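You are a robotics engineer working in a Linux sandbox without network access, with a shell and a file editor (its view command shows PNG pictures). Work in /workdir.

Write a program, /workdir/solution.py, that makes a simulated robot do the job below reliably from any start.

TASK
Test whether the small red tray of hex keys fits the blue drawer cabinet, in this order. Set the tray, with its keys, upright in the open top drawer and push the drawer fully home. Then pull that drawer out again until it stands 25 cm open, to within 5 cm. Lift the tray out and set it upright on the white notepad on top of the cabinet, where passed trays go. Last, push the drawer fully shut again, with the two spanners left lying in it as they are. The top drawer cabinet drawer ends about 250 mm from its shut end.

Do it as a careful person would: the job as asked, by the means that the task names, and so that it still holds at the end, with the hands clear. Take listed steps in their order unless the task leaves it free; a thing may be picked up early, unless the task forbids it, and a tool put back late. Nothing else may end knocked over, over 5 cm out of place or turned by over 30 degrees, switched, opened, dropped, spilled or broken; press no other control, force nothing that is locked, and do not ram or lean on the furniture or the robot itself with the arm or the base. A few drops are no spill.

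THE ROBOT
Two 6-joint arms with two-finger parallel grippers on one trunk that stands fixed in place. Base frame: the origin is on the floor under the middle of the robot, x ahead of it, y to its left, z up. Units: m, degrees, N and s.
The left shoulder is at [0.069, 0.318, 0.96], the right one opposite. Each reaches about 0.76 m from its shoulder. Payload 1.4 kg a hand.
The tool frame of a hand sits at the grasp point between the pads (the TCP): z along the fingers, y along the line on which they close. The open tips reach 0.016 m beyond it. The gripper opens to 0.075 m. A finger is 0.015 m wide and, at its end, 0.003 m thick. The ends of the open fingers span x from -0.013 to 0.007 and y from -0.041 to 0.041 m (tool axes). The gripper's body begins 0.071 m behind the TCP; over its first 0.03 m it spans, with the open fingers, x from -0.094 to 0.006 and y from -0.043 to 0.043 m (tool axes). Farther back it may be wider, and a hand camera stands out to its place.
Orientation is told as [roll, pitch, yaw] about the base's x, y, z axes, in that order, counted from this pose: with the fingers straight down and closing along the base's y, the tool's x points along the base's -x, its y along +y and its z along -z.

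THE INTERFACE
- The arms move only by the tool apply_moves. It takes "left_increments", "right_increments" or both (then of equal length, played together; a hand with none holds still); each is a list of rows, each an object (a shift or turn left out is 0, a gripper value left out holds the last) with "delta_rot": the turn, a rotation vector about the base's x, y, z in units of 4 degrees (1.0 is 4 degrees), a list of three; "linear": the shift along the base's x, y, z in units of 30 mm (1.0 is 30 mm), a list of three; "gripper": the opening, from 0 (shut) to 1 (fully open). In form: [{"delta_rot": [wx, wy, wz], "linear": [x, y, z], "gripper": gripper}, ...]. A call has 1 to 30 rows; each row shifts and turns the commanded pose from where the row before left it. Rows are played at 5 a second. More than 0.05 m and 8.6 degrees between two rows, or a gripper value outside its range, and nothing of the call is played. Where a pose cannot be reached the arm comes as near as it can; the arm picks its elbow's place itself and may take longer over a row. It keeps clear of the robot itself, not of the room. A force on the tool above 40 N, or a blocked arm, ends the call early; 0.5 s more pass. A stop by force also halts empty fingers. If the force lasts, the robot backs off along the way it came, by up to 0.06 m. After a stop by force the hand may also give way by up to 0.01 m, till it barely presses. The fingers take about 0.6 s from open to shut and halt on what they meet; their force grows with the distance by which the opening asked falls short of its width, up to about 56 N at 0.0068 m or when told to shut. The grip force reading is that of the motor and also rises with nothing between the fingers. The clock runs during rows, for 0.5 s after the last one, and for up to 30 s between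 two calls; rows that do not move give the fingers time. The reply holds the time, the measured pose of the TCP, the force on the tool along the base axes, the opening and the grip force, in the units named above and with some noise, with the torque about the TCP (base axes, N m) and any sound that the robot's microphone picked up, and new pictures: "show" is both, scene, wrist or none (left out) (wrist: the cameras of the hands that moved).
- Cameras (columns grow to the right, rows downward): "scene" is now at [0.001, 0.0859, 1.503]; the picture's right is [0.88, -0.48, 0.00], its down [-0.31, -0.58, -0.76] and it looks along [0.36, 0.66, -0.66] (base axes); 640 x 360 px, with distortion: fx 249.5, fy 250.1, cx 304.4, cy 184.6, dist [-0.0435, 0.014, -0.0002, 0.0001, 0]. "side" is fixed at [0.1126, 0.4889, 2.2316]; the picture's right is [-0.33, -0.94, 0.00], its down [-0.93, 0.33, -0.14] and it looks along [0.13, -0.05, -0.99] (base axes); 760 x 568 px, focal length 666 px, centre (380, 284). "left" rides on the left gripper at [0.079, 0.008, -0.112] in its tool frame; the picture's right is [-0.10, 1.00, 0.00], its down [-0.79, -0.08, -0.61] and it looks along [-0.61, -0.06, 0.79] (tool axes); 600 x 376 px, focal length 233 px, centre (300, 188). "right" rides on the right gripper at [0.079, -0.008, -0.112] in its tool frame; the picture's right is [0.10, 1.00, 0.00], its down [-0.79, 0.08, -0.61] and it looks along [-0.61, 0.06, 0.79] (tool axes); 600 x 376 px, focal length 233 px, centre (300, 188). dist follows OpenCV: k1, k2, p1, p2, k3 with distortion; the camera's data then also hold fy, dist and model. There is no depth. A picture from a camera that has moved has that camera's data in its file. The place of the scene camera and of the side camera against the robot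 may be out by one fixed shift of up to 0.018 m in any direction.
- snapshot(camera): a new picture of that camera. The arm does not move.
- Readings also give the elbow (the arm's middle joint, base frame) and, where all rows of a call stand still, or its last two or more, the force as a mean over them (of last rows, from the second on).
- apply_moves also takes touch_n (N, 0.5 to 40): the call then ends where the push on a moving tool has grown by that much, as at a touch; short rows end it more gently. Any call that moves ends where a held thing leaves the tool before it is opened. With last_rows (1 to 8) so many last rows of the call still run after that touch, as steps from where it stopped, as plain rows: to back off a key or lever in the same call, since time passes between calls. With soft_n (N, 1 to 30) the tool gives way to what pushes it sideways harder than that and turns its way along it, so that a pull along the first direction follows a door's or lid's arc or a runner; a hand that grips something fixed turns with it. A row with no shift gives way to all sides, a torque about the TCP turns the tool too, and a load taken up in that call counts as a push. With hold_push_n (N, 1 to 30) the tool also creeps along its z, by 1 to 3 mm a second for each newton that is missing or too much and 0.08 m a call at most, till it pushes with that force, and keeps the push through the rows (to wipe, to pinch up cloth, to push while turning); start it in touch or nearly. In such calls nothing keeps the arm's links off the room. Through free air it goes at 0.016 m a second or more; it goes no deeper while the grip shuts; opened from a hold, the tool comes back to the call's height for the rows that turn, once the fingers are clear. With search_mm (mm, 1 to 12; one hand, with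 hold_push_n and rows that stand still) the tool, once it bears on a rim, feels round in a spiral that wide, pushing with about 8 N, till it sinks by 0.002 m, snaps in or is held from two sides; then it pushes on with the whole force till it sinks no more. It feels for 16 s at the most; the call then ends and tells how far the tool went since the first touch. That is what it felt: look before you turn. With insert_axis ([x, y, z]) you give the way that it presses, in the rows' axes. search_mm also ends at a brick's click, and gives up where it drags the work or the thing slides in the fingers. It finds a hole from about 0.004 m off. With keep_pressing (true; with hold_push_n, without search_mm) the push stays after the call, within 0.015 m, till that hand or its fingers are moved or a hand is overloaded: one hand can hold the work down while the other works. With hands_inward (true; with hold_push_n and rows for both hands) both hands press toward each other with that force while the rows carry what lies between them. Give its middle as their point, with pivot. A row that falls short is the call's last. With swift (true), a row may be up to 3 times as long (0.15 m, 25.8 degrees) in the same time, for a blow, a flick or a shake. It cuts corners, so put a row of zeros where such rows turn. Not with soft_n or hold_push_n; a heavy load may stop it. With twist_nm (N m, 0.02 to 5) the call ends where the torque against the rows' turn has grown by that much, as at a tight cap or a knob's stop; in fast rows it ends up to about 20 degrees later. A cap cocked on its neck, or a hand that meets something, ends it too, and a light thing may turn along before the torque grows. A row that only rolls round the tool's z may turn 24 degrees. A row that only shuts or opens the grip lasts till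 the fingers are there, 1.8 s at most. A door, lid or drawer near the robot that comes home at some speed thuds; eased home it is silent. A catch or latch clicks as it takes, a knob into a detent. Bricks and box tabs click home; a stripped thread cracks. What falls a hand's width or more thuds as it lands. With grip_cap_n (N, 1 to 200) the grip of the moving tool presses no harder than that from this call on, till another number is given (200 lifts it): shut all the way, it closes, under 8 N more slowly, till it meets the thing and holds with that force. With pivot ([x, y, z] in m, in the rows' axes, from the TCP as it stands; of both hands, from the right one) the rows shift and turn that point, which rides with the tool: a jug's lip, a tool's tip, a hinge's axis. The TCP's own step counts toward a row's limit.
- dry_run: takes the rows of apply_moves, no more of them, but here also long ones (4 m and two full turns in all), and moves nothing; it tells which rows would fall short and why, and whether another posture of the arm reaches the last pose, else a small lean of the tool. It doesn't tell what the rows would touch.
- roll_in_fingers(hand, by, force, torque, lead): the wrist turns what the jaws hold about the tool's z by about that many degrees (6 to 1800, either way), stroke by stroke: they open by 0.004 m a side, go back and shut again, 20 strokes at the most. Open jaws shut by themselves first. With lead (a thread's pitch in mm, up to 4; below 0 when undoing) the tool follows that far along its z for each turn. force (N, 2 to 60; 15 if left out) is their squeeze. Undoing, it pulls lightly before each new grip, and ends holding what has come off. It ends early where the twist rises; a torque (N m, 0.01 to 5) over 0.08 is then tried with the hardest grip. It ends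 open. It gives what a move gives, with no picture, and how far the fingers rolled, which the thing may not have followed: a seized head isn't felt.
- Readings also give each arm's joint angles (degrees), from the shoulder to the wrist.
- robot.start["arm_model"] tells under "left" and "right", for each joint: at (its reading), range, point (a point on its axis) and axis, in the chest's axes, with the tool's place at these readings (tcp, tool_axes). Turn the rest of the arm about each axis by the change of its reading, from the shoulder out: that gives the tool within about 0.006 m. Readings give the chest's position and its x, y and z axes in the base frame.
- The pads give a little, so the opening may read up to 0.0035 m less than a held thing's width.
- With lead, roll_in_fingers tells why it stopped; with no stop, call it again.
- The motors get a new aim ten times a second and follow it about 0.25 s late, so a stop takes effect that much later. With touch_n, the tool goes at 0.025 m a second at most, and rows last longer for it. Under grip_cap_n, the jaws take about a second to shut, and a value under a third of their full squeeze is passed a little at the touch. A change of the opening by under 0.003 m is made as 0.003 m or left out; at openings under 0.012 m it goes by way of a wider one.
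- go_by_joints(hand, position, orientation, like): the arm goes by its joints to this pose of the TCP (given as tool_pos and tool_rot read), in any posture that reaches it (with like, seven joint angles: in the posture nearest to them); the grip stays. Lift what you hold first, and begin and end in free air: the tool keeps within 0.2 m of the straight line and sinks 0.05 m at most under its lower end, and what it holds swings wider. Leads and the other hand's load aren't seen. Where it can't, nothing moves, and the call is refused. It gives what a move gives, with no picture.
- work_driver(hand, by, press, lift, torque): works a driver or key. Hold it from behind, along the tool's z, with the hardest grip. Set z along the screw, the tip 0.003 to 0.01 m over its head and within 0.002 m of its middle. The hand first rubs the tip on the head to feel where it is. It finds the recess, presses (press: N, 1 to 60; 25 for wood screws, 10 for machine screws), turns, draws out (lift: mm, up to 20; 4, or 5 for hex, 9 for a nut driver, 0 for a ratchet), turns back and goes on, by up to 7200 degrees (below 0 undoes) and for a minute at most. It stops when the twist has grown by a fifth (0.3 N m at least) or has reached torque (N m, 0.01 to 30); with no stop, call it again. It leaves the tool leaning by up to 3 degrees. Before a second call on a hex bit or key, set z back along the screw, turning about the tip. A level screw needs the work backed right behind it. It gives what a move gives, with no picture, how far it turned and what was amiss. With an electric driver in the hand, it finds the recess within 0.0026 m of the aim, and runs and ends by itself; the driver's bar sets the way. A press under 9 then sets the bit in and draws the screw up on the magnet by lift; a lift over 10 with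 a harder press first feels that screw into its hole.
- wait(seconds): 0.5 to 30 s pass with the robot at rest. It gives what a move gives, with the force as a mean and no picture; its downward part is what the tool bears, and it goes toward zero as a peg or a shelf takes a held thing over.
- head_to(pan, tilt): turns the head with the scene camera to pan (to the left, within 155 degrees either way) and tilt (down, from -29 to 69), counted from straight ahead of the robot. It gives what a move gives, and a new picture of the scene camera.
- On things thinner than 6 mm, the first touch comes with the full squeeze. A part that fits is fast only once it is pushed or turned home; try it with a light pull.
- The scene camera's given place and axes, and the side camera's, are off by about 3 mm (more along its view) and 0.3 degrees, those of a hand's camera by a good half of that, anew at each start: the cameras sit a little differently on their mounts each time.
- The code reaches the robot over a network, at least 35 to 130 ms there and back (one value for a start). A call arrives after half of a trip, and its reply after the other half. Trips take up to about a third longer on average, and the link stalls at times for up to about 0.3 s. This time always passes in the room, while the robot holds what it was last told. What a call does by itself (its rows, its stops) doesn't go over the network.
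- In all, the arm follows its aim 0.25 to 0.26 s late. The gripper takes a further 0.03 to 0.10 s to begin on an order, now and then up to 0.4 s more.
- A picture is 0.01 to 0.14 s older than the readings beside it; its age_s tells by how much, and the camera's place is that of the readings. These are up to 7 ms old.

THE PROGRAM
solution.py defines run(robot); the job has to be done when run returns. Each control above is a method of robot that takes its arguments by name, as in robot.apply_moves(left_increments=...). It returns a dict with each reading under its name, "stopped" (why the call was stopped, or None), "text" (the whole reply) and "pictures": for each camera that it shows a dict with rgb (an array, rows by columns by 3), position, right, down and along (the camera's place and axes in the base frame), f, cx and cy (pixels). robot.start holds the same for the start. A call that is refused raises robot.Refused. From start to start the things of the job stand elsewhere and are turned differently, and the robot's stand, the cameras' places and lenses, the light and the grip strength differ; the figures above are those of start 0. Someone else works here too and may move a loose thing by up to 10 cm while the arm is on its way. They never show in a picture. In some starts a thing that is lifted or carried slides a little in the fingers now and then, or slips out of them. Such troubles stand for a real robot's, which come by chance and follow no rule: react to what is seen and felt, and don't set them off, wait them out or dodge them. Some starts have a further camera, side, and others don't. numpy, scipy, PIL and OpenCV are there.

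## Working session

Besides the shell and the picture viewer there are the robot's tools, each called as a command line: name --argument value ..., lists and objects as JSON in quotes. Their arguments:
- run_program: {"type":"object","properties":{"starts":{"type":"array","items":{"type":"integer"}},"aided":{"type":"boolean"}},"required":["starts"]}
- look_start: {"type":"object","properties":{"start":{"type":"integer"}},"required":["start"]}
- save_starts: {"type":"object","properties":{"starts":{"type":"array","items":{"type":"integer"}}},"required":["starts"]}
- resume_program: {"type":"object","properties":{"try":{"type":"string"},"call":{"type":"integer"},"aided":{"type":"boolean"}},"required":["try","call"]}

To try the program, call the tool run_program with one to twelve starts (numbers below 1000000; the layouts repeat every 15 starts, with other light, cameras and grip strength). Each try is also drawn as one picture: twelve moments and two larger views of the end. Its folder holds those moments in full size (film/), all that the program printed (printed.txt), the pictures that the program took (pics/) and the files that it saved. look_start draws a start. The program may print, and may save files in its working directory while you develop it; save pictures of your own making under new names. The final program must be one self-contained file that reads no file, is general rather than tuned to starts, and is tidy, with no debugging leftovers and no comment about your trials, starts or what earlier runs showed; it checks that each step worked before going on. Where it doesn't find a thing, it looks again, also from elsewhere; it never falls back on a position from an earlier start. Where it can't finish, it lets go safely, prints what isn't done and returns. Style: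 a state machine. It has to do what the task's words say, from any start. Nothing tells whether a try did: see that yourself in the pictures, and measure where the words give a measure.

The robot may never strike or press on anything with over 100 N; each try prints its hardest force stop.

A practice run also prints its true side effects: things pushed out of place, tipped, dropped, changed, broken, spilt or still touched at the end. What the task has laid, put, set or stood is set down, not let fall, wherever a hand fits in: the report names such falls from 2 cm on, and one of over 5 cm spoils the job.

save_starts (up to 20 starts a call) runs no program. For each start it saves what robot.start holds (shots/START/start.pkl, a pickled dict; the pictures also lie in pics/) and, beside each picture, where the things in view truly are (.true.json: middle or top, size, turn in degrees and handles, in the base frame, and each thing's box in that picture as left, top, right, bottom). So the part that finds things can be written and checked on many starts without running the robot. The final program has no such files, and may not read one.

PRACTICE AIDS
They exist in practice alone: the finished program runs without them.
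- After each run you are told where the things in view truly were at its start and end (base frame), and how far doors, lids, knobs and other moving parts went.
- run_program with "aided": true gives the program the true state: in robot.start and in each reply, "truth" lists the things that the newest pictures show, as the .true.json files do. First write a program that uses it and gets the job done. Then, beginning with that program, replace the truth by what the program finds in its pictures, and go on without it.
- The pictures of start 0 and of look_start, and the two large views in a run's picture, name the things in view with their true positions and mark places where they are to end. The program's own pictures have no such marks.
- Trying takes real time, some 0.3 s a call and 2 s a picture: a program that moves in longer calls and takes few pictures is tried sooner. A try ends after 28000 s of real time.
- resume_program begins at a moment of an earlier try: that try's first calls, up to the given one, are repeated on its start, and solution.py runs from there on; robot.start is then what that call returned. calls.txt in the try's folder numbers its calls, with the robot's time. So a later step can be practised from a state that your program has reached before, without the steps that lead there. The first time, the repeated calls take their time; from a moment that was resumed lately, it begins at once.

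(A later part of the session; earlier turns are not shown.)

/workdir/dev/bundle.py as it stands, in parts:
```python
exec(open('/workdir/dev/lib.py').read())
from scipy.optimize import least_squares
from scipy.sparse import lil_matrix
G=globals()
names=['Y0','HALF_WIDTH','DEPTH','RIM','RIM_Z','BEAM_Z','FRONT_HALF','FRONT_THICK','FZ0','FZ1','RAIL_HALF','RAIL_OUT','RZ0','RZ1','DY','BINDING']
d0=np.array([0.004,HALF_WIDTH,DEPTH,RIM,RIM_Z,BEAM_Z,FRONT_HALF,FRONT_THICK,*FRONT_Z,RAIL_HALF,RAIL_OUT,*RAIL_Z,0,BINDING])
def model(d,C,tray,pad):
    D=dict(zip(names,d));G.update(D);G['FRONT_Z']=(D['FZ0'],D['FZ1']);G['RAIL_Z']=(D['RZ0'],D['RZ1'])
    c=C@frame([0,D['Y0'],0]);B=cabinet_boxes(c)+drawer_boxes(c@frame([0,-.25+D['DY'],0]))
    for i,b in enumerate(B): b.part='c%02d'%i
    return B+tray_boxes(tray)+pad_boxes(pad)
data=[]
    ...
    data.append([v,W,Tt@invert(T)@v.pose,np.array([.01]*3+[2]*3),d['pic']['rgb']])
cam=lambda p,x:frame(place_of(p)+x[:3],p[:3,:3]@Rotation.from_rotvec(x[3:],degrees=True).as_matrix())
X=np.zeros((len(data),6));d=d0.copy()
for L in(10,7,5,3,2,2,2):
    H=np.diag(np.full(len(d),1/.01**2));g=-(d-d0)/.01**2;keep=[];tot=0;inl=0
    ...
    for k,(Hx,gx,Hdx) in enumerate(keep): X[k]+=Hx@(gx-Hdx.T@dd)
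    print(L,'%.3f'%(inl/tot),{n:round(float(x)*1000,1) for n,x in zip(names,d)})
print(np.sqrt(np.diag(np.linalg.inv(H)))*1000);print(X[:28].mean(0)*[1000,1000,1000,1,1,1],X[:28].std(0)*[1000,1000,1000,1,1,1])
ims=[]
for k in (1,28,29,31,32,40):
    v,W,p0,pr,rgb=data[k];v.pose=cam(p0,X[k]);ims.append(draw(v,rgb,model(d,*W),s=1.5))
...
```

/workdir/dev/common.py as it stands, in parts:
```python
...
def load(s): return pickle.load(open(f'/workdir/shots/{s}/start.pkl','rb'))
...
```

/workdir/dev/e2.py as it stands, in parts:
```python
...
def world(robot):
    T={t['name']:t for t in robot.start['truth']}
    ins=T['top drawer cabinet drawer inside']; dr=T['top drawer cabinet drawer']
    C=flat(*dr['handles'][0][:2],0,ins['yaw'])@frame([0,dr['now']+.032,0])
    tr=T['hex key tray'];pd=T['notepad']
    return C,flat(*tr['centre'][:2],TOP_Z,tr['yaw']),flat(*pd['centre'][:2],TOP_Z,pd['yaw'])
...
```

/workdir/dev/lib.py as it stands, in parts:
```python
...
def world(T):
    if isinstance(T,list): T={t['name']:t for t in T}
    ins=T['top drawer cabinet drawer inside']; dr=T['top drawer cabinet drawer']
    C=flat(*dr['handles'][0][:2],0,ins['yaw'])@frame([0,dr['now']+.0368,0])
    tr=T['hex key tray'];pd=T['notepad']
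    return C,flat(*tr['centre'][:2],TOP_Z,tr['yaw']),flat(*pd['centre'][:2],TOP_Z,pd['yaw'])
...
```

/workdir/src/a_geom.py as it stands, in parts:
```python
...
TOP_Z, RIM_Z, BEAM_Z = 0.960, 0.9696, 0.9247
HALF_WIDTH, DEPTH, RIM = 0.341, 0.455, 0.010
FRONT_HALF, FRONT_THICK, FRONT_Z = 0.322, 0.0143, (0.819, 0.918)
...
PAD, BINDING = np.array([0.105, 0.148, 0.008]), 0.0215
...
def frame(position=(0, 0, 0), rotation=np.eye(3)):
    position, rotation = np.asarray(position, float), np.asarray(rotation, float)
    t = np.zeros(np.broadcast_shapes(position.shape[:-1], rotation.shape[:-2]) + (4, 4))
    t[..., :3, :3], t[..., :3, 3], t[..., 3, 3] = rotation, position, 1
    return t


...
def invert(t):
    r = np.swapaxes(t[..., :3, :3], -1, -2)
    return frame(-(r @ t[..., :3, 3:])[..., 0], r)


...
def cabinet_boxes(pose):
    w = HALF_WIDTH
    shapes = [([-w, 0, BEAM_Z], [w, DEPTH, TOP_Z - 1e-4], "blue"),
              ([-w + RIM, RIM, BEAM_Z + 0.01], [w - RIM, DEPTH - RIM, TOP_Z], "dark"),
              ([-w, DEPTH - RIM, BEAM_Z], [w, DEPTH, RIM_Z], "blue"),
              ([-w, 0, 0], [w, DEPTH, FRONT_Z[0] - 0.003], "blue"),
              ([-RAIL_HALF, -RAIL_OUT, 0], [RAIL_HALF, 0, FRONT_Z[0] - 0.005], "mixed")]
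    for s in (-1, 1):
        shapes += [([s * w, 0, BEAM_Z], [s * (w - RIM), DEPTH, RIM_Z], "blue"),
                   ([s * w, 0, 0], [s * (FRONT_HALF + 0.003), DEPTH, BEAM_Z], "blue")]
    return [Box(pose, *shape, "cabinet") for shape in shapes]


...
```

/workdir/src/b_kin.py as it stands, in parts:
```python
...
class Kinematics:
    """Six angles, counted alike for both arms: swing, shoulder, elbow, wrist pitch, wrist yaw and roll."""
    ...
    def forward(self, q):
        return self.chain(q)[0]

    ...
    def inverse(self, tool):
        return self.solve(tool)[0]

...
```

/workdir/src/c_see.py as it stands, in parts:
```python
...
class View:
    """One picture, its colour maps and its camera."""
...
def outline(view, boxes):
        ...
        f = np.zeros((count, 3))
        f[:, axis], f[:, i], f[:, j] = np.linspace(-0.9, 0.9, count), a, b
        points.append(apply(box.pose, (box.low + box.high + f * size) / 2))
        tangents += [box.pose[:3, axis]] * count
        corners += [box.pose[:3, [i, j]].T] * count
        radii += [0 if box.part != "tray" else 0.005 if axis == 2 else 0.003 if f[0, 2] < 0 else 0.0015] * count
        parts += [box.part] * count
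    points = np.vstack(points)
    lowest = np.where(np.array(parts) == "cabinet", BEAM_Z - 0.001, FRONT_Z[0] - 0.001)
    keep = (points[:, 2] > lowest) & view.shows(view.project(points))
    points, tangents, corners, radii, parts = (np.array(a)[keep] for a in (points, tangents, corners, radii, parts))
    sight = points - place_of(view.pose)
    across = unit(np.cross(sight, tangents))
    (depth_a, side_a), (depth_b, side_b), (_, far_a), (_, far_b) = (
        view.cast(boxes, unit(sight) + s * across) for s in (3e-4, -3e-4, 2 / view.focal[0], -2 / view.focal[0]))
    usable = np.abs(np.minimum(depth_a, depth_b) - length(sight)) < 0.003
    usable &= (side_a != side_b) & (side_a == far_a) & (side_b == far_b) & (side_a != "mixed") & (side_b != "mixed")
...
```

```bash
cd /workdir; ls runs/006_start1 | head -80 | tr '\n' ' '; cut -c1-260 runs/006_start1/log.txt | head -130; wc -l src/*
```

```text
calls.txt film film.png fit001.pkl fit002.pkl fit003.pkl fit004.pkl fit005.pkl fit006.pkl fit007.pkl fit008.pkl fit009.pkl fit010.pkl fit011.pkl fit012.pkl fit013.pkl fit014.pkl fit015.pkl fit016.pkl fit017.pkl fit018.pkl fit019.pkl fit020.pkl fit021.pkl fit022.pkl fit023.pkl fit024.pkl fit025.pkl fit026.pkl fit027.pkl fit028.pkl fit029.pkl fit030.pkl fit031.pkl fit032.pkl fit033.pkl fit034.pkl fit035.pkl fit036.pkl fit037.pkl fit038.pkl fit039.pkl log.txt ov004.png ov005.png ov006.png ov007.png ov010.png ov011.png ov012.png ov013.png ov014.png ov015.png ov016.png ov017.png ov018.png ov021.png ov024.png ov027.png ov030.png ov033.png ov036.png ov039.png pics printed.txt solution.py [   0.0] >> fold 
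[   2.8]     #1 l n11 tip [390.5, 299.7, 965.1] lag [1.1, -0.1, 4.0] F [-1.5, -0.6, -1.3] gap 0.075 q [0.0, 25.0, 73.0, 82.0, 1.0, 0.0]  
[   8.1]     #2 l n23 tip [168.9, 428.0, 1062.4] lag [-1.4, 1.0, -0.9] F [1.3, -0.7, 2.7] gap 0.075 q [49.0, -45.0, 114.0, 70.0, -0.0, 0.0]  
[  11.1]     #3 r n12 tip [300.2, -300.0, 975.9] lag [0.7, -0.2, 4.4] F [-0.2, 0.2, -2.4] gap 0.075 q [-0.0, 4.0, 97.0, 78.0, -0.0, -0.0]  
[  16.1]     #4 r n22 tip [167.3, -429.2, 1062.5] lag [-0.1, 0.6, -0.6] F [1.0, 0.2, -0.1] gap 0.075 q [-51.0, -46.0, 115.0, 70.0, -1.0, -1.0]  
[  16.1] >> look 
[  18.0]   fit001 S ['cabinet'] {'cab': 0.98, 'dra': 1.0} open 251.0 (250.0) 
[  19.8]     #7 r n2 tip [575.2, -125.4, 1056.4] lag [-0.3, 2.3, -0.9] F [3.8, 0.7, 0.5] gap 0.075 q [-50.0, -45.0, 115.0, 70.0, 0.0, 0.0]  
[  19.8]   fit002 S ['drawer'] {'cab': 0.98, 'dra': 0.99} open 251.1 (250.0) 
[  19.8]   fit003 S ['pad'] {'cab': 0.98, 'dra': 0.98, 'pad': 1.0} pad [37.0, 189.3, 960.0] y-35 t0.0 err[-1.0, -0.0, -0.0] 0 T0 | open 251.2 (250.0) 
[  19.8]   fit004 S ['tray'] {'cab': 0.98, 'dra': 0.98, 'pad': 1.0, 'tra': 1.0} tray [255.0, 130.8, 960.0] y0 t0.0 err[-0.0, -0.0, -0.0] 0 T0 | pad [36.9, 189.4, 960.0] y-35 t0.0 err[-1.0, -0.0, 0.0] 0 T0 | open 251.4 (250.0) 
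[  19.8] >> stow tray [255.0, 130.8, 960.0] y0 t0.0 err[-0.0, -0.0, -0.0] 0 T0 | pad [36.9, 189.4, 960.0] y-35 t0.0 err[-1.0, -0.0, 0.0] 0 T0 | open 251.4 (250.0)
[  19.8] >> take 
[  27.9]     #9 r n4 tip [573.1, -123.1, 1055.9] lag [0.0, 2.2, -0.4] F [1.3, 0.1, 1.6] gap 0.075 q [-50.0, -45.0, 115.0, 70.0, 0.0, 1.0]  
[  33.4]     #10 r n24 tip [281.7, 134.7, 1013.0] lag [-2.7, -2.1, -3.6] F [0.4, 1.3, 1.0] gap 0.075 q [-23.0, 38.0, 50.0, 68.0, -45.0, -58.0]  
[  34.5]     #11 r n2 tip [282.9, 130.1, 1003.1] lag [-3.3, -2.5, 6.8] F [-1.0, 4.8, 1.7] gap 0.075 q [-23.0, 38.0, 52.0, 67.0, -45.0, -58.0]  
[  35.5]     #12 r n2 tip [280.2, 132.3, 1013.3] lag [-2.7, -1.7, 9.8] F [-0.1, -0.7, -1.7] gap 0.075 q [-23.0, 38.0, 50.0, 68.0, -46.0, -58.0]  
[  36.5]     #13 r n2 tip [281.9, 134.2, 1014.2] lag [1.3, -1.7, 5.2] F [-2.3, 6.9, 2.3] gap 0.075 q [-23.0, 37.0, 51.0, 67.0, -45.0, -58.0]  
[  37.6]     #14 r n2 tip [283.0, 127.5, 1005.3] lag [-1.9, -0.3, -3.3] F [2.0, -7.6, -3.2] gap 0.075 q [-23.0, 38.0, 52.0, 68.0, -45.0, -58.0]  
[  38.6]     #15 r n2 tip [281.4, 133.1, 1011.2] lag [-0.6, -0.8, 5.6] F [-1.1, 6.1, 2.2] gap 0.075 q [-23.0, 37.0, 51.0, 67.0, -45.0, -58.0]  
[  38.6]   fit005 W ['tray'] {'cab': 0.45, 'dra': 0.69, 'pad': 0.86, 'tra': 0.93} tray [253.3, 130.9, 959.9] y-0 t0.1 err[-2.0, -0.0, -0.0] -0 T0 | pad [36.8, 189.2, 960.0] y-34 t0.0 err[-1.0, -1.0, 0.0] 1 T0 | open 251.7 (250.0) dq [-1.0, 0.6, -0.1, 1.9, -1.6
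[  41.3]     #17 r n7 tip [263.3, 130.7, 985.9] lag [-1.1, -0.8, 2.5] F [-1.1, 3.1, 0.6] gap 0.075 q [-20.0, 37.0, 58.0, 58.0, -44.0, -54.0]  
[  41.3]   fit006 W ['tray'] {'cab': 0.54, 'dra': 0.58, 'pad': 0.52, 'tra': 0.98} tray [252.9, 129.6, 959.9] y-0 t0.1 err[-2.0, -1.0, -0.0] -0 T0 | pad [36.9, 188.9, 960.0] y-34 t0.0 err[-1.0, -1.0, 0.0] 1 T0 | open 252.0 (250.0) dq [-1.1, 0.5, -0.2, 2.2, -1.4
[  43.6]     #19 r n5 tip [252.8, 129.9, 960.3] lag [-0.7, -1.1, 5.0] F [-1.6, 6.5, 1.9] gap 0.075 q [-19.0, 37.0, 64.0, 51.0, -43.0, -52.0]  
[  44.6]     #20 r n2 tip [253.0, 129.4, 961.6] lag [-0.7, -0.9, 6.2] F [-1.5, 6.1, 1.0] gap 0.075 q [-19.0, 36.0, 65.0, 51.0, -43.0, -52.0]  
[  45.6]     #21 r n2 tip [254.7, 129.2, 963.2] lag [-1.1, 0.0, 11.1] F [-1.4, -0.0, -2.4] gap 0.075 q [-19.0, 36.0, 65.0, 51.0, -43.0, -52.0]  
[  46.7]     #22 r n2 tip [252.3, 130.9, 962.5] lag [-1.1, 0.8, -1.3] F [0.1, 0.7, -0.4] gap 0.075 q [-19.0, 36.0, 65.0, 51.0, -43.0, -52.0]  
[  47.8]     #23 r n2 tip [253.3, 131.3, 963.1] lag [-0.5, 0.0, -1.2] F [-0.1, -0.0, 0.0] gap 0.075 q [-19.0, 36.0, 65.0, 51.0, -43.0, -52.0]  
[  47.8]   fit007 W ['tray'] {'cab': 0.17, 'dra': 0.99, 'pad': 0.68, 'tra': 0.97} tray [253.4, 135.2, 959.8] y-1 t0.2 err[-2.0, 4.0, -0.0] -1 T0 | pad [36.9, 188.9, 960.0] y-34 t0.0 err[-1.0, -1.0, 0.0] 1 T0 | open 252.2 (250.0) dq [-1.1, 0.6, -0.1, 1.3, -1.3,
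[  50.0]     #25 r n4 tip [252.9, 133.8, 963.6] lag [-1.0, 1.4, -1.5] F [0.9, -0.6, -0.5] gap 0.0631 q [-19.0, 37.0, 64.0, 51.0, -43.0, -53.0]  
[  50.0] >> carry 
[  52.5]    TEXT ['stopped in row 5 (right hand): the held thing left the tool; the commanded pose is now the measured one']
[  52.5]     #26 r n5 tip [254.8, 134.0, 992.3] lag [0.7, 1.3, -2.1] F [-0.4, -0.7, -0.5] gap 0.0 q [-19.0, 38.0, 56.0, 58.0, -43.0, -52.0]  stopped in row 5 (right hand): the held thing left the tool; the commanded pose is now the measured one
[  52.5] !! TROUBLE carry the right arm was stopped: stopped in row 5 (right hand): the held thing left the tool; the commanded pose is now the measured one
[  52.5] !! TROUBLE stow the right arm was stopped: stopped in row 5 (right hand): the held thing left the tool; the commanded pose is now the measured one
[  52.5] >> let_go tray [255.9, 133.8, 988.8] y-2 t1.4 err[-1.0, 6.0, 29.0] -2 T0 | pad [36.9, 188.9, 960.0] y-34 t0.0 err[-1.0, -1.0, 0.0] 1 T0 | open 252.2 (250.0)
[  53.7]    TEXT ["stopped in row 2 (right hand): the force on the tool changed by as much as was asked; the commanded pose now lies on the row's line, as far along as the tool got"]
[  53.7]     #27 r n17 tip [255.0, 134.4, 988.8] lag [-0.0, -0.6, -24.1] F [-0.1, 0.6, 0.2] gap 0.0 q [-19.0, 38.0, 56.0, 58.0, -43.0, -52.0] {'touch_n': 4} stopped in row 2 (right hand): the force on the tool changed by as much as was asked; the commanded pos
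[  55.7]     #28 r n7 tip [277.4, 134.5, 1008.2] lag [1.3, -0.8, 6.4] F [-1.3, 2.8, -0.8] gap 0.0 q [-22.0, 37.0, 54.0, 64.0, -44.0, -55.0]  
[  55.7] >> look 
[  61.2]     #29 r n24 tip [576.8, -119.7, 1061.5] lag [1.5, -1.9, -5.6] F [0.1, 0.7, 1.2] gap 0.0 q [-49.0, -45.0, 114.0, 70.0, 1.0, 0.0]  
[  61.2]   fit008 S ['drawer'] {'cab': 0.99, 'dra': 1.0} open 252.0 (250.0) 
[  61.2]   fit009 S ['pad'] {'cab': 0.99, 'dra': 0.99, 'pad': 1.0} pad [36.8, 189.1, 960.0] y-35 t0.0 err[-1.0, -1.0, 0.0] 0 T0 | open 252.1 (250.0) 
[  61.2]   fit010 S ['tray'] {'cab': 0.99, 'dra': 0.99, 'pad': 1.0, 'tra': 1.0} tray [256.6, 126.9, 960.0] y-0 t0.0 err[-0.0, -1.0, -0.0] -0 T0 | pad [36.7, 189.2, 960.0] y-35 t0.0 err[-1.0, -1.0, 0.0] 0 T0 | open 252.1 (250.0) 
[  61.2] >> stow tray [256.6, 126.9, 960.0] y-0 t0.0 err[-0.0, -1.0, -0.0] -0 T0 | pad [36.7, 189.2, 960.0] y-35 t0.0 err[-1.0, -1.0, 0.0] 0 T0 | open 252.1 (250.0)
[  61.2] >> take 
[  69.6]     #31 r n4 tip [577.1, -119.9, 1061.4] lag [0.7, -1.3, -5.5] F [0.3, 0.4, 0.5] gap 0.0747 q [-49.0, -45.0, 114.0, 71.0, 1.0, 1.0]  
[  75.0]     #32 r n24 tip [284.4, 128.4, 1014.3] lag [-3.8, 0.0, -5.0] F [1.7, -4.5, -2.3] gap 0.0747 q [-23.0, 34.0, 57.0, 63.0, -44.0, -56.0]  
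[  76.1]     #33 r n2 tip [282.6, 127.3, 1010.8] lag [-3.1, -0.6, -5.2] F [0.6, -4.8, -1.4] gap 0.0747 q [-22.0, 34.0, 57.0, 63.0, -45.0, -57.0]  
[  76.1]   fit011 W ['tray'] {'cab': 0.43, 'dra': 0.72, 'pad': 0.88, 'tra': 0.98} tray [255.3, 127.8, 959.9] y-1 t0.0 err[-1.0, -0.0, -0.0] -1 T0 | pad [36.6, 189.1, 960.0] y-34 t0.0 err[-2.0, -1.0, 0.0] 1 T0 | open 252.3 (250.0) dq [-1.1, 0.4, 0.1, 2.0, -1.7,
[  78.5]     #35 r n6 tip [266.1, 127.7, 990.9] lag [-2.3, -0.0, -10.8] F [0.4, 0.3, 2.3] gap 0.0747 q [-20.0, 34.0, 61.0, 57.0, -44.0, -54.0]  
[  79.6]     #36 r n2 tip [264.7, 127.2, 984.3] lag [-3.1, 1.8, -5.4] F [2.7, -5.2, -1.0] gap 0.0747 q [-20.0, 35.0, 62.0, 57.0, -44.0, -54.0]  
[  80.6]     #37 r n2 tip [264.6, 127.3, 984.6] lag [-2.5, 0.7, -4.0] F [2.3, -4.9, -1.7] gap 0.0747 q [-20.0, 35.0, 61.0, 57.0, -44.0, -54.0]  
[  81.8]     #38 r n2 tip [264.2, 130.7, 992.9] lag [-2.5, -1.4, 2.8] F [-2.3, 8.8, 2.1] gap 0.0747 q [-20.0, 35.0, 60.0, 57.0, -44.0, -54.0]  
[  82.8]     #39 r n2 tip [263.7, 129.1, 989.6] lag [-2.4, -2.7, -0.1] F [-0.9, 3.0, 1.6] gap 0.0747 q [-20.0, 35.0, 61.0, 57.0, -44.0, -54.0]  
[  82.8]   fit012 W ['tray'] {'cab': 0.36, 'dra': 0.6, 'pad': 0.85, 'tra': 0.98} tray [254.5, 127.1, 959.9] y-1 t0.1 err[-2.0, -1.0, -0.0] -1 T0 | pad [36.5, 188.9, 960.0] y-34 t0.0 err[-2.0, -1.0, -0.0] 1 T0 | open 252.5 (250.0) dq [-1.2, 0.4, 0.0, 2.2, -1.5,
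[  84.5]     #41 r n2 tip [264.4, 126.3, 984.2] lag [-3.0, -2.4, 3.9] F [-1.1, 4.0, 0.4] gap 0.0747 q [-20.0, 35.0, 63.0, 56.0, -44.0, -54.0]  
[  85.5]     #42 r n2 tip [264.2, 125.7, 986.3] lag [-2.3, 0.2, -2.4] F [1.6, -4.0, -3.3] gap 0.0747 q [-20.0, 35.0, 62.0, 56.0, -44.0, -53.0]  
[  86.6]     #43 r n2 tip [263.6, 128.0, 988.3] lag [-2.8, 1.4, -3.5] F [3.1, -4.4, -1.4] gap 0.0747 q [-20.0, 35.0, 62.0, 56.0, -43.0, -54.0]  
[  87.7]     #44 r n2 tip [265.2, 128.5, 986.7] lag [-1.1, -1.1, -7.9] F [0.8, -3.5, -1.2] gap 0.0747 q [-20.0, 35.0, 62.0, 56.0, -44.0, -53.0]  
[  88.8]     #45 r n2 tip [263.5, 126.9, 986.8] lag [-2.0, -0.9, -4.6] F [0.9, -2.2, -0.5] gap 0.0747 q [-20.0, 35.0, 62.0, 56.0, -44.0, -53.0]  
[  88.8]   fit013 W ['tray'] {'cab': 0.41, 'dra': 0.54, 'pad': 0.65, 'tra': 0.98} tray [254.8, 126.8, 959.8] y-1 t0.1 err[-2.0, -1.0, -0.0] -1 T0 | pad [36.6, 188.7, 960.0] y-34 t0.0 err[-2.0, -1.0, -0.0] 1 T0 | open 252.7 (250.0) dq [-1.2, 0.4, -0.0, 2.3, -1.
[  91.0]     #47 r n5 tip [256.7, 127.6, 962.1] lag [-2.5, -1.2, -9.4] F [1.1, 0.6, 0.7] gap 0.0747 q [-19.0, 35.0, 67.0, 50.0, -43.0, -53.0]  
[  92.0]     #48 r n2 tip [254.2, 125.2, 961.6] lag [-1.8, 0.2, -6.4] F [2.8, -3.7, -1.7] gap 0.0747 q [-19.0, 35.0, 68.0, 49.0, -43.0, -51.0]  
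[  93.1]     #49 r n2 tip [255.6, 127.6, 963.5] lag [-0.9, 0.7, -6.2] F [1.6, -6.0, -1.4] gap 0.0747 q [-19.0, 35.0, 66.0, 51.0, -43.0, -52.0]  
[  94.1]     #50 r n2 tip [255.1, 126.5, 961.2] lag [-0.7, -0.6, 3.6] F [-1.3, 4.3, 2.4] gap 0.0747 q [-19.0, 35.0, 67.0, 50.0, -43.0, -52.0]  
[  95.2]     #51 r n2 tip [254.8, 125.4, 960.2] lag [-0.9, 1.3, -0.3] F [0.9, -2.5, -2.3] gap 0.0747 q [-19.0, 35.0, 67.0, 50.0, -43.0, -52.0]  
[  95.2]   fit014 W ['tray'] {'cab': 0.14, 'dra': 0.91, 'pad': 0.65, 'tra': 0.98} tray [255.0, 132.1, 959.7] y-2 t0.2 err[-2.0, 4.0, -0.0] -2 T0 | pad [36.6, 188.7, 960.0] y-34 t0.0 err[-2.0, -1.0, -0.0] 1 T0 | open 252.8 (250.0) dq [-1.3, 0.5, -0.0, 1.5, -0.9
[  97.0]     #53 r n3 tip [255.7, 134.4, 965.6] lag [-1.2, 2.7, -2.0] F [0.9, -2.6, -0.7] gap 0.0747 q [-19.0, 35.0, 67.0, 49.0, -42.0, -51.0]  
[  98.0]     #54 r n2 tip [255.3, 130.3, 961.4] lag [-1.0, -2.0, -7.4] F [-0.6, 1.8, 2.2] gap 0.0747 q [-19.0, 35.0, 67.0, 49.0, -42.0, -50.0]  
[  99.1]     #55 r n2 tip [255.6, 130.7, 961.1] lag [-1.2, 1.8, -4.3] F [1.1, -2.1, -0.2] gap 0.0747 q [-19.0, 35.0, 67.0, 49.0, -42.0, -51.0]  
[ 100.1]     #56 r n2 tip [255.5, 133.1, 964.0] lag [-1.8, 2.6, -4.1] F [1.3, -1.9, -0.0] gap 0.0747 q [-19.0, 35.0, 67.0, 49.0, -42.0, -50.0]  
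[ 101.2]     #57 r n2 tip [255.1, 131.9, 959.8] lag [-0.5, -0.4, -7.8] F [-1.3, 2.3, 2.8] gap 0.0747 q [-19.0, 35.0, 67.0, 49.0, -42.0, -51.0]  
[ 101.2]   fit015 W ['tray'] {'cab': 0.16, 'dra': 0.99, 'tra': 1.0} tray [255.2, 134.6, 959.6] y-3 t0.3 err[-1.0, 6.0, -0.0] -3 T0 | pad [36.6, 188.7, 960.0] y-34 t0.0 err[-2.0, -1.0, 0.0] 1 T0 | open 252.9 (250.0) dq [-1.3, 0.6, -0.2, 1.4, -1.1, -2.0]
[ 102.8]     #59 r n2 tip [255.0, 133.5, 961.1] lag [-0.1, 0.1, 3.5] F [-0.5, 3.6, -0.1] gap 0.0747 q [-19.0, 35.0, 68.0, 47.0, -42.0, -49.0]  
[ 103.9]     #60 r n2 tip [255.3, 133.6, 960.7] lag [-0.3, 1.2, -1.1] F [1.2, -2.6, -1.5] gap 0.0747 q [-19.0, 35.0, 68.0, 48.0, -42.0, -50.0]  
[ 104.9]     #61 r n2 tip [255.0, 133.8, 961.0] lag [-0.1, 1.9, 0.5] F [0.2, -0.4, -1.8] gap 0.0747 q [-19.0, 35.0, 68.0, 47.0, -42.0, -49.0]  
[ 106.0]     #62 r n2 tip [256.0, 136.5, 967.9] lag [1.0, 1.9, -4.7] F [-1.0, 1.3, 0.1] gap 0.0747 q [-19.0, 35.0, 66.0, 49.0, -42.0, -50.0]  
[ 107.0]     #63 r n2 tip [255.9, 134.9, 960.6] lag [-0.3, -0.2, -5.9] F [0.2, 0.2, 0.1] gap 0.0747 q [-19.0, 35.0, 67.0, 48.0, -41.0, -50.0]  
[ 107.0]   fit016 W ['tray'] {'cab': 0.19, 'dra': 0.99, 'pad': 0.65, 'tra': 0.98} tray [255.4, 133.5, 959.6] y-3 t0.3 err[-1.0, 5.0, -0.0] -3 T0 | pad [36.5, 188.8, 960.0] y-34 t0.0 err[-2.0, -1.0, 0.0] 1 T0 | open 252.9 (250.0) dq [-1.4, 0.7, -0.3, 1.5, -1.3,
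[ 109.2]     #65 r n4 tip [256.5, 134.9, 960.1] lag [-0.5, -0.2, -5.8] F [0.3, -1.1, -0.5] gap 0.0636 q [-19.0, 35.0, 67.0, 48.0, -42.0, -49.0]  
[ 109.2] >> carry 
[ 111.0]     #66 r n6 tip [257.3, 132.0, 991.0] lag [-3.3, 1.1, -0.1] F [2.5, -6.0, -3.0] gap 0.0636 q [-19.0, 35.0, 60.0, 55.0, -42.0, -49.0]  
[ 111.0]   fit017 W ['tray'] {'cab': 0.71, 'dra': 0.71, 'pad': 0.85, 'tra': 0.99} tray [254.9, 132.2, 985.4] y-2 t0.3 err[-3.0, 4.0, -6.0] -1 T0 | pad [36.6, 188.8, 960.0] y-34 t0.0 err[-2.0, -1.0, 0.0] 1 T0 | open 252.9 (250.0) dq [-1.6, 1.4, -0.2, 1.4, -2.1,
[ 115.7]     #68 r n17 tip [152.0, 22.3, 976.7] lag [-4.0, -0.4, 9.0] F [-3.7, 3.0, 0.5] gap 0.0636 q [-0.0, 26.0, 78.0, 37.0, -31.0, -30.0]  
[ 119.8]     #69 r n17 tip [46.1, -87.3, 985.9] lag [-5.9, -0.4, 2.0] F [2.0, -1.1, -2.6] gap 0.0636 q [20.0, 30.0, 72.0, 32.0, -17.0, -16.0]  
[ 124.2]     #70 r n19 tip [46.1, -90.1, 846.3] lag [-4.1, -0.2, -2.9] F [0.7, 0.7, 1.1] gap 0.0634 q [20.0, 37.0, 94.0, 3.0, -18.0, -16.0]  
[ 125.3]     #71 r n2 tip [43.9, -87.7, 845.4] lag [-8.3, 2.5, 4.0] F [5.0, -2.3, -1.2] gap 0.0634 q [19.0, 37.0, 94.0, 2.0, -18.0, -16.0]  
[ 126.3]     #72 r n2 tip [42.8, -89.5, 847.0] lag [-6.1, 0.2, 2.2] F [2.8, -1.1, -0.7] gap 0.0634 q [20.0, 37.0, 94.0, 2.0, -18.0, -16.0]  
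[ 127.4]     #73 r n2 tip [40.7, -86.9, 850.0] lag [-5.8, 2.1, 2.1] F [1.9, -1.3, -1.0] gap 0.0634 q [20.0, 37.0, 93.0, 2.0, -18.0, -16.0]  
[ 127.4]   fit018 W ['tray'] {'dra': 0.24, 'tra': 1.0} tray [39.5, -87.7, 856.4] y1 t1.5 err[-8.0, 0.0, 4.0] -0 T2 | pad [36.5, 188.8, 960.0] y-34 t0.0 err[-2.0, -1.0, 0.0] 1 T0 | open 253.0 (250.0) dq [-1.7, 0.3, -0.0, 2.4, -2.8, -1.4]
[ 127.4] >> set_down 
[ 128.9]    TEXT ["stopped in row 1 (right hand): the force on the tool changed by as much as was asked; the commanded pose now lies on the row's line, as far along as the tool got"]
[ 128.9]     #75 r n19 tip [41.7, -87.8, 856.2] lag [-2.2, 0.6, -33.0] F [-0.6, 0.3, 0.0] gap 0.0634 q [19.0, 36.0, 94.0, 3.0, -18.0, -16.0] {'touch_n': 4} stopped in row 1 (right hand): the force on the tool changed by as much as was asked; the commanded pose
[ 130.6]     #76 r n4 tip [40.2, -86.6, 857.5] lag [1.3, -1.1, -1.3] F [-0.1, -0.2, 1.0] gap 0.0745 q [19.0, 36.0, 94.0, 3.0, -19.0, -16.0]  
[ 133.6]     #77 r n12 tip [63.9, -86.1, 901.5] lag [5.7, -1.4, 4.3] F [-4.7, 1.0, -0.2] gap 0.0745 q [18.0, 28.0, 96.0, 8.0, -20.0, -17.0]  
[ 133.6] >> look 
[ 137.5]     #78 r n16 tip [300.2, 3.7, 1044.6] lag [6.0, -2.1, -0.4] F [-3.4, 2.4, 1.1] gap 0.0745 q [-8.0, -6.0, 102.0, 39.0, -13.0, -12.0]  
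[ 141.4]     #79 r n16 tip [573.1, -116.9, 1058.1] lag [2.5, -3.7, -2.3] F [-0.6, 1.1, 2.3] gap 0.0745 q [-49.0, -46.0, 116.0, 69.0, 1.0, 0.0]  
[ 141.4]   fit019 S ['drawer'] {'cab': 0.98, 'dra': 0.99} open 252.7 (250.0) 
[ 141.4]   fit020 S ['pad'] {'cab': 0.98, 'dra': 0.99, 'pad': 1.0} pad [36.6, 189.1, 960.0] y-35 t0.0 err[-2.0, -1.0, 0.0] 0 T0 | open 252.7 (250.0) 
[ 141.4]   fit021 S ['tray'] {'cab': 0.98, 'dra': 0.99, 'pad': 1.0, 'tra': 1.0} tray [47.2, -89.3, 837.0] y1 t0.0 err[-1.0, -2.0, -0.0] 0 T0 | pad [36.5, 189.1, 960.0] y-35 t0.0 err[-2.0, -1.0, 0.0] 0 T0 | open 252.7 (250.0) 
[ 141.4] >> push tray [47.2, -89.3, 837.0] y1 t0.0 err[-1.0, -2.0, -0.0] 0 T0 | pad [36.5, 189.1, 960.0] y-35 t0.0 err[-2.0, -1.0, 0.0] 0 T0 | open 252.7 (250.0)
[ 141.4] !! TROUBLE push the drawer's front is out of reach
[ 141.4] >> let_go tray [47.2, -89.3, 837.0] y1 t0.0 err[-1.0, -2.0, -0.0] 0 T0 | pad [36.5, 189.1, 960.0] y-35 t0.0 err[-2.0, -1.0, 0.0] 0 T0 | open 252.7 (250.0)
[ 146.0]     #81 r n7 tip [569.6, -136.3, 1082.6] lag [2.1, -1.7, 0.7] F [0.4, 0.6, -2.1] gap 0.0745 q [-46.0, -47.0, 109.0, 76.0, 3.0, 2.0]  
[ 146.0] >> look 
[ 147.2]     #82 r n3 tip [571.8, -117.2, 1057.7] lag [2.3, 0.8, -3.2] F [-1.0, -0.3, 2.4] gap 0.0745 q [-48.0, -45.0, 115.0, 70.0, 2.0, 1.0]  
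[ 147.2]   fit022 S ['drawer'] {'cab': 0.98, 'dra': 0.99} open 252.7 (250.0) 
[ 147.2]   fit023 S ['pad'] {'cab': 0.98, 'dra': 0.99, 'pad': 1.0} pad [36.7, 189.2, 960.0] y-35 t0.0 err[-2.0, -1.0, 0.0] 0 T0 | open 252.7 (250.0) 
[ 147.2]   fit024 S ['tray'] {'cab': 0.98, 'dra': 0.99, 'pad': 1.0, 'tra': 1.0} tray [47.3, -89.2, 837.0] y1 t0.0 err[-1.0, -2.0, -0.0] 0 T0 | pad [36.6, 189.3, 960.0] y-35 t0.0 err[-2.0, -1.0, 0.0] 0 T0 | open 252.7 (250.0) 
[ 147.2] >> push tray [47.3, -89.2, 837.0] y1 t0.0 err[-1.0, -2.0, -0.0] 0 T0 | pad [36.6, 189.3, 960.0] y-35 t0.0 err[-2.0, -1.0, 0.0] 0 T0 | open 252.7 (250.0)
[ 147.2] !! TROUBLE push the drawer's front is out of reach
[ 147.2] >> let_go tray [47.3, -89.2, 837.0] y1 t0.0 err[-1.0, -2.0, -0.0] 0 T0 | pad [36.6, 189.3, 960.0] y-35 t0.0 err[-2.0, -1.0, 0.0] 0 T0 | open 252.7 (250.0)
[ 151.8]     #84 r n7 tip [567.8, -135.9, 1081.3] lag [2.5, -2.1, 1.9] F [2.0, 1.4, -3.0] gap 0.0745 q [-45.0, -46.0, 109.0, 76.0, 3.0, 3.0]  
[ 151.8] >> look 
[ 153.1]     #85 r n3 tip [572.1, -117.3, 1056.7] lag [1.7, 1.1, -2.1] F [-2.7, 0.6, 2.2] gap 0.0745 q [-48.0, -45.0, 115.0, 70.0, 1.0, 1.0]  
[ 153.1]   fit025 S ['drawer'] {'cab': 0.98, 'dra': 0.99} open 252.6 (250.0) 
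[ 153.1]   fit026 S ['pad'] {'cab': 0.98, 'dra': 0.99, 'pad': 1.0} pad [36.6, 189.1, 960.0] y-35 t0.0 err[-2.0, -1.0, 0.0] 0 T0 | open 252.6 (250.0) 
[ 153.1]   fit027 S ['tray'] {'cab': 0.98, 'dra': 0.99, 'pad': 1.0, 'tra': 1.0} tray [47.3, -89.1, 837.0] y1 t0.0 err[-1.0, -2.0, -0.0] 0 T0 | pad [36.5, 189.1, 960.0] y-35 t0.0 err[-2.0, -1.0, 0.0] 0 T0 | open 252.6 (250.0) 
[ 153.1] >> push tray [47.3, -89.1, 837.0] y1 t0.0 err[-1.0, -2.0, -0.0] 0 T0 | pad [36.5, 189.1, 960.0] y-35 t0.0 err[-2.0, -1.0, 0.0] 0 T0 | open 252.6 (250.0)
[ 153.1] !! TROUBLE push the drawer's front is out of reach
[ 153.1] >> let_go tray [47.3, -89.1, 837.0] y1 t0.0 err[-1.0, -2.0, -0.0] 0 T0 | pad [36.5, 189.1, 960.0] y-35 t0.0 err[-2.0, -1.0, 0.0] 0 T0 | open 252.6 (250.0)
[ 157.8]     #87 r n7 tip [568.0, -136.4, 1080.3] lag [2.8, -1.7, 1.8] F [2.3, 0.4, -1.9] gap 0.0745 q [-45.0, -46.0, 109.0, 76.0, 4.0, 3.0]  
[ 157.8] >> look 
[ 159.0]     #88 r n3 tip [571.1, -116.5, 1055.8] lag [2.3, 0.6, -1.2] F [-3.5, -0.1, 2.9] gap 0.0745 q [-49.0, -45.0, 116.0, 69.0, 1.0, 1.0]  
[ 159.0]   fit028 S ['drawer'] {'cab': 0.98, 'dra': 0.99} open 252.5 (250.0) 
[ 159.0]   fit029 S ['pad'] {'cab': 0.98, 'dra': 0.99, 'pad': 1.0} pad [36.8, 189.3, 960.0] y-35 t0.0 err[-1.0, -1.0, 0.0] 0 T0 | open 252.5 (250.0) 
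[ 159.0]   fit030 S ['tray'] {'cab': 0.98, 'dra': 0.99, 'pad': 1.0, 'tra': 1.0} tray [47.3, -89.1, 837.0] y1 t0.0 err[-1.0, -2.0, -0.0] 0 T0 | pad [36.7, 189.3, 960.0] y-35 t0.0 err[-1.0, -0.0, 0.0] 0 T0 | open 252.5 (250.0) 
[ 159.0] >> push tray [47.3, -89.1, 837.0] y1 t0.0 err[-1.0, -2.0, -0.0] 0 T0 | pad [36.7, 189.3, 960.0] y-35 t0.0 err[-1.0, -0.0, 0.0] 0 T0 | open 252.5 (250.0)
  192 src/a_geom.py
  232 src/b_kin.py
  347 src/c_see.py
  140 src/d_plan.py
  374 src/e_job.py
 1285 total
```

```bash
cd /workdir; cat > dev/ovs.py <<'E'
import sys,glob,cv2,numpy as np
run=glob.glob(f'/workdir/runs/{sys.argv[1]}*')[0];s=float(sys.argv[2]);cols=int(sys.argv[3])
fs=[f'{run}/ov{int(n):03d}.png' for n in sys.argv[4:]] or sorted(glob.glob(run+'/ov*.png'))
ims=[cv2.resize(cv2.imread(f),None,fx=s,fy=s,interpolation=cv2.INTER_CUBIC if s>1 else cv2.INTER_AREA) for f in fs]
h=max(i.shape[0] for i in ims);w=max(i.shape[1] for i in ims);M=np.zeros(((len(ims)+cols-1)//cols*h,cols*w,3),np.uint8)
for k,i in enumerate(ims): M[k//cols*h:k//cols*h+i.shape[0],k%cols*w:k%cols*w+i.shape[1]]=i
cv2.imwrite('/workdir/dev/z.png',M)
E
python dev/ovs.py 006 1.4 2 5 6 7 15 17 18
```

```text
(no output)
```

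View /workdir/dev/z.png

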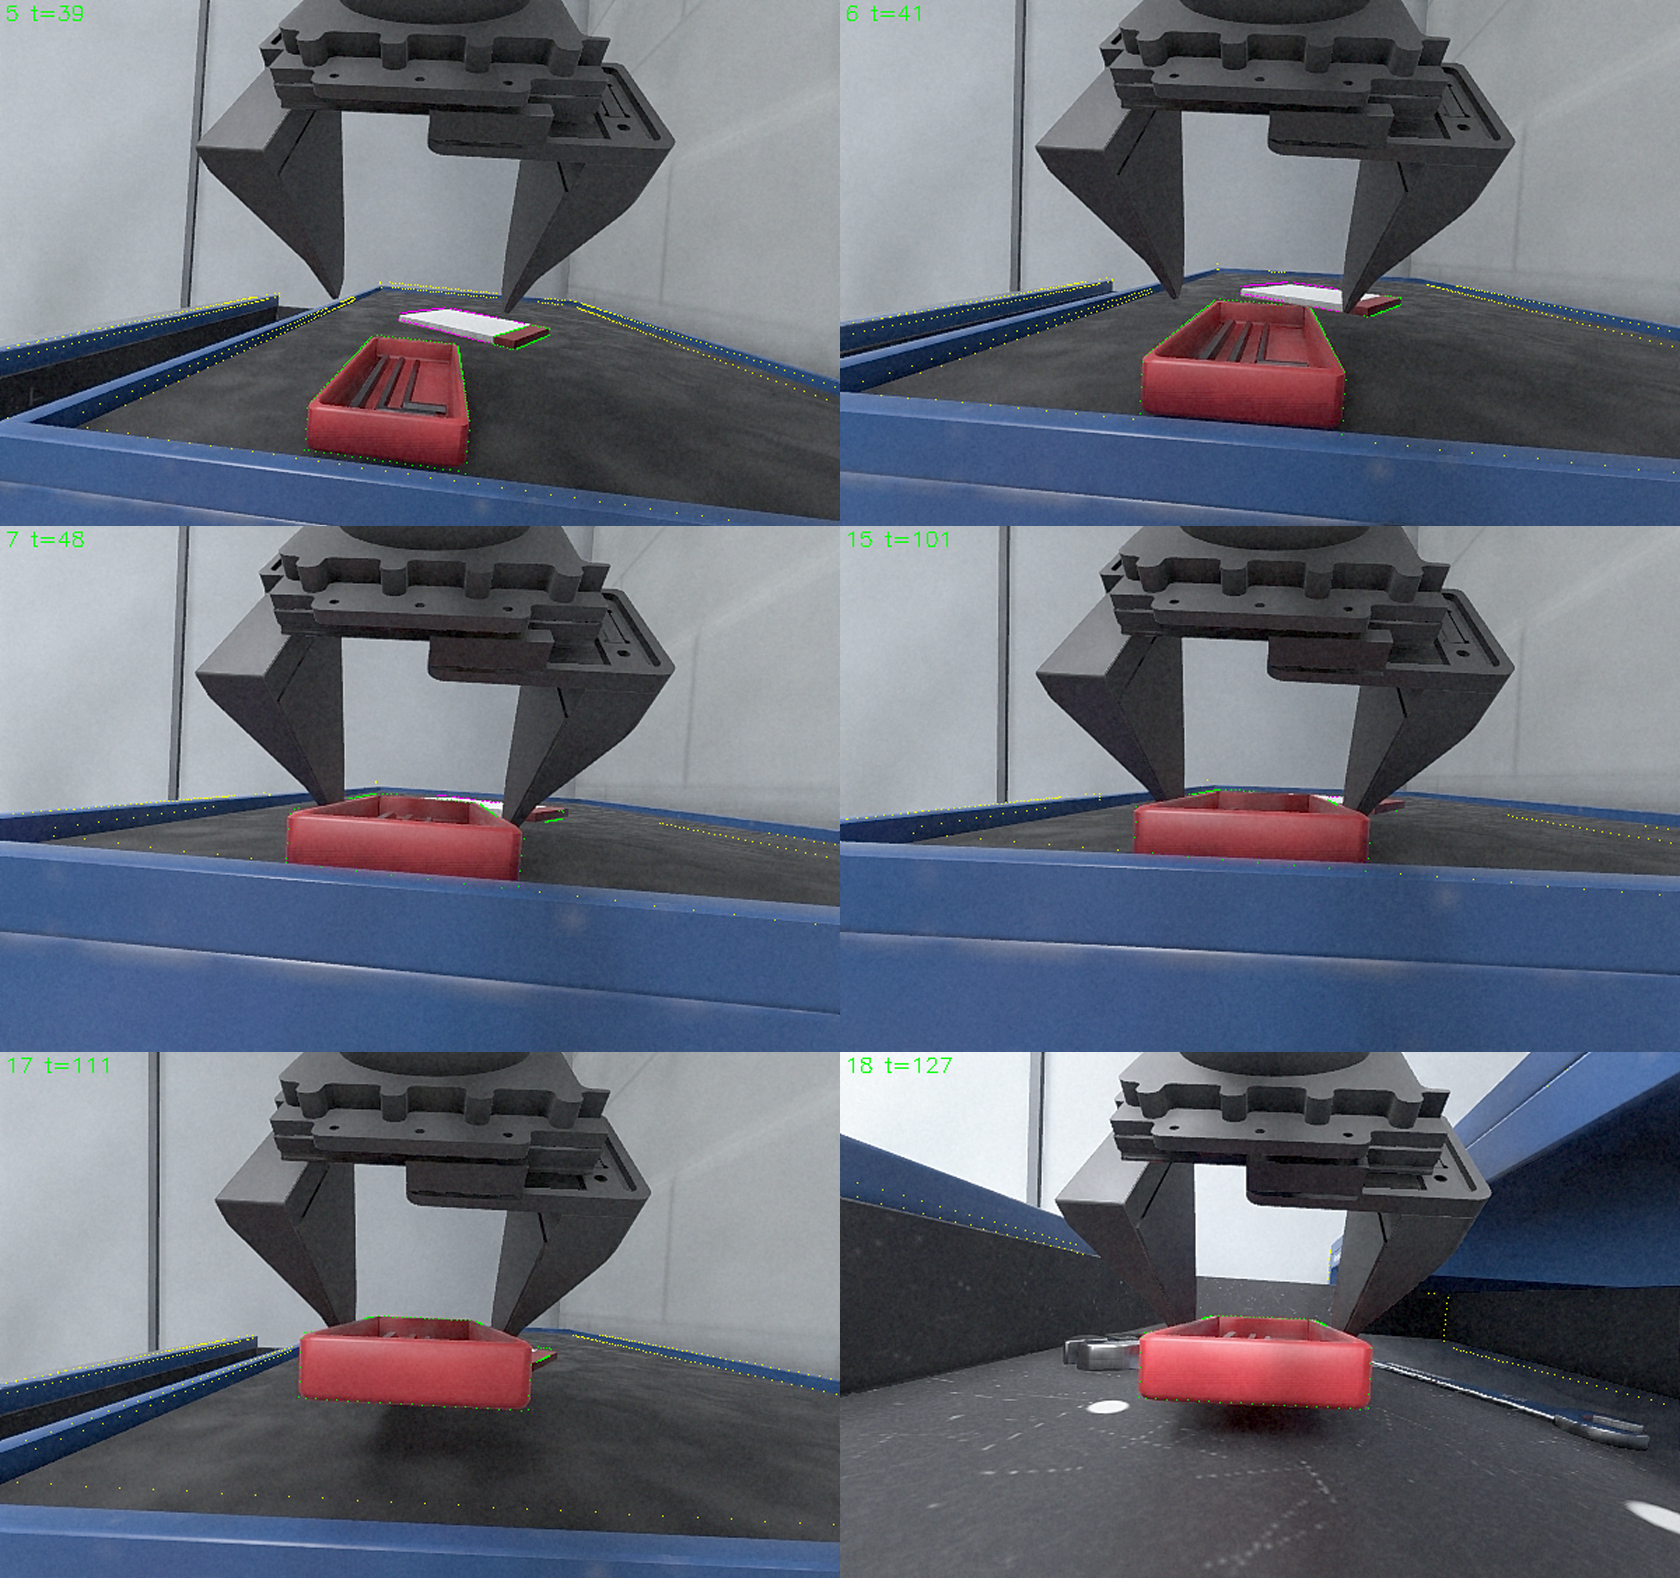

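```bash
cd /workdir; python - <<'E'
p='src/a_geom.py';s=open(p).read()
s=s.replace("""              ([-w, DEPTH - RIM, BEAM_Z], [w, DEPTH, RIM_Z], "blue"),
""","""              ([-w, DEPTH - RIM, BEAM_Z], [w, DEPTH, RIM_Z], "blue"),
              ([-w, 0, BEAM_Z], [w, RIM, RIM_Z], "blue"),
""")
s=s.replace("0.341, 0.455, 0.010","0.341, 0.460, 0.010")
open(p,'w').write(s)
p='dev/lib.py';s=open(p).read()
s=s.replace("dr['now']+.0368","dr['now']+.032");open(p,'w').write(s)
p='dev/bundle.py';s=open(p).read()
s=s.replace("d0=np.array([0.004,","d0=np.array([0.0,").replace("'DY','BINDING']","'DY','BINDING','FRZ','BRZ','FRT']").replace("0,BINDING])","0,BINDING,RIM_Z,RIM_Z,RIM])")
s=s.replace("    for i,b in enumerate(B): b.part='c%02d'%i","    B[2].high[2]=D['BRZ'];B[3].high[2]=D['FRZ'];B[3].high[1]=D['FRT'];B[1].low[1]=D['FRT']\n    for i,b in enumerate(B): b.part='c%02d'%i")
s=s.replace("cam=lambda p,x:","""for n in (5,6,7,11,12,13,14,15,16):
    d=pickle.load(open(f'runs/006_start1/fit{n:03d}.pkl','rb'));d2=pickle.load(open(f'runs/006_start1/fit{n+1:03d}.pkl','rb'));v=View(d['pic']);v.hidden=d['hidden']
    k=Kinematics(d['start'],d['side']);m=d2['mean'];W=world(d['truth'])
    p=k.forward(k.inverse(d['read'])+m[36:42]+m[42:48])@d['mount'];cb=d2['anchors']['cabinet']@frame(m[:3],Rotation.from_rotvec(m[3:6],degrees=True).as_matrix())
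    data.append([v,W,W[0]@frame([0,.0048,0])@invert(cb)@p,np.array([.01]*3+[2]*3),d['pic']['rgb']])
cam=lambda p,x:""")
s=s.replace("for L in(10,7,5,3,2,2,2)","for L in(14,14,10,10,7,5,3,2,2,2)").replace("(1,28,29,31,32,40)","(29,-9,-8,-7,-2,40)")
s=s.replace("    print(L,'%.3f'","    if L<3: print(L,'%.3f'")
open(p,'w').write(s)
p='src/c_see.py';s=open(p).read()
s=s.replace('''lowest = np.where(np.array(parts) == "cabinet", BEAM_Z - 0.001, FRONT_Z[0] - 0.001)''','''lowest = np.where(np.array(parts) == "cabinet", BEAM_Z, FRONT_Z[0]) - 0.001''')
open(p,'w').write(s)
E
sed -i "s/b.part='c%02d'%i/b.part='c%02d'%i/; s/^G=globals()/G=globals();exec(open('src\/c_see.py').read().replace('np.array(parts) == \"cabinet\"','np.array(parts) < \"c10\"'))/" dev/bundle.py; python dev/bundle.py
```

```text
2 0.929 {'Y0': 0.2, 'HALF_WIDTH': 340.7, 'DEPTH': 456.4, 'RIM': 8.7, 'RIM_Z': 969.5, 'BEAM_Z': 930.9, 'FRONT_HALF': 314.5, 'FRONT_THICK': 12.6, 'FZ0': 824.0, 'FZ1': 930.6, 'RAIL_HALF': 291.7, 'RAIL_OUT': 36.1, 'RZ0': 903.4, 'RZ1': 927.4, 'DY': 0.3, 'BINDING': 21.6, 'FRZ': 969.6, 'BRZ': 970.0, 'FRT': 7.0}
2 0.929 {'Y0': 0.1, 'HALF_WIDTH': 340.8, 'DEPTH': 456.4, 'RIM': 8.8, 'RIM_Z': 969.5, 'BEAM_Z': 931.0, 'FRONT_HALF': 314.5, 'FRONT_THICK': 12.7, 'FZ0': 824.2, 'FZ1': 930.7, 'RAIL_HALF': 291.8, 'RAIL_OUT': 36.1, 'RZ0': 903.6, 'RZ1': 927.6, 'DY': 0.1, 'BINDING': 21.6, 'FRZ': 969.6, 'BRZ': 970.0, 'FRT': 7.1}
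2 0.929 {'Y0': 0.1, 'HALF_WIDTH': 340.8, 'DEPTH': 456.5, 'RIM': 8.8, 'RIM_Z': 969.5, 'BEAM_Z': 931.0, 'FRONT_HALF': 314.5, 'FRONT_THICK': 12.7, 'FZ0': 824.3, 'FZ1': 930.7, 'RAIL_HALF': 291.9, 'RAIL_OUT': 36.1, 'RZ0': 903.7, 'RZ1': 927.8, 'DY': 0.1, 'BINDING': 21.6, 'FRZ': 969.6, 'BRZ': 970.0, 'FRT': 7.1}
[0.1 0.1 0.2 0.1 0.1 0.1 0.5 0.2 0.7 0.2 0.2 0.4 0.5 0.3 0.2 0.  0.1 0.1 0.1]
[-2.7 -0.6  2.6 -0.  -0.1  0. ] [7.2 6.6 2.4 0.1 0.1 0.1]
```

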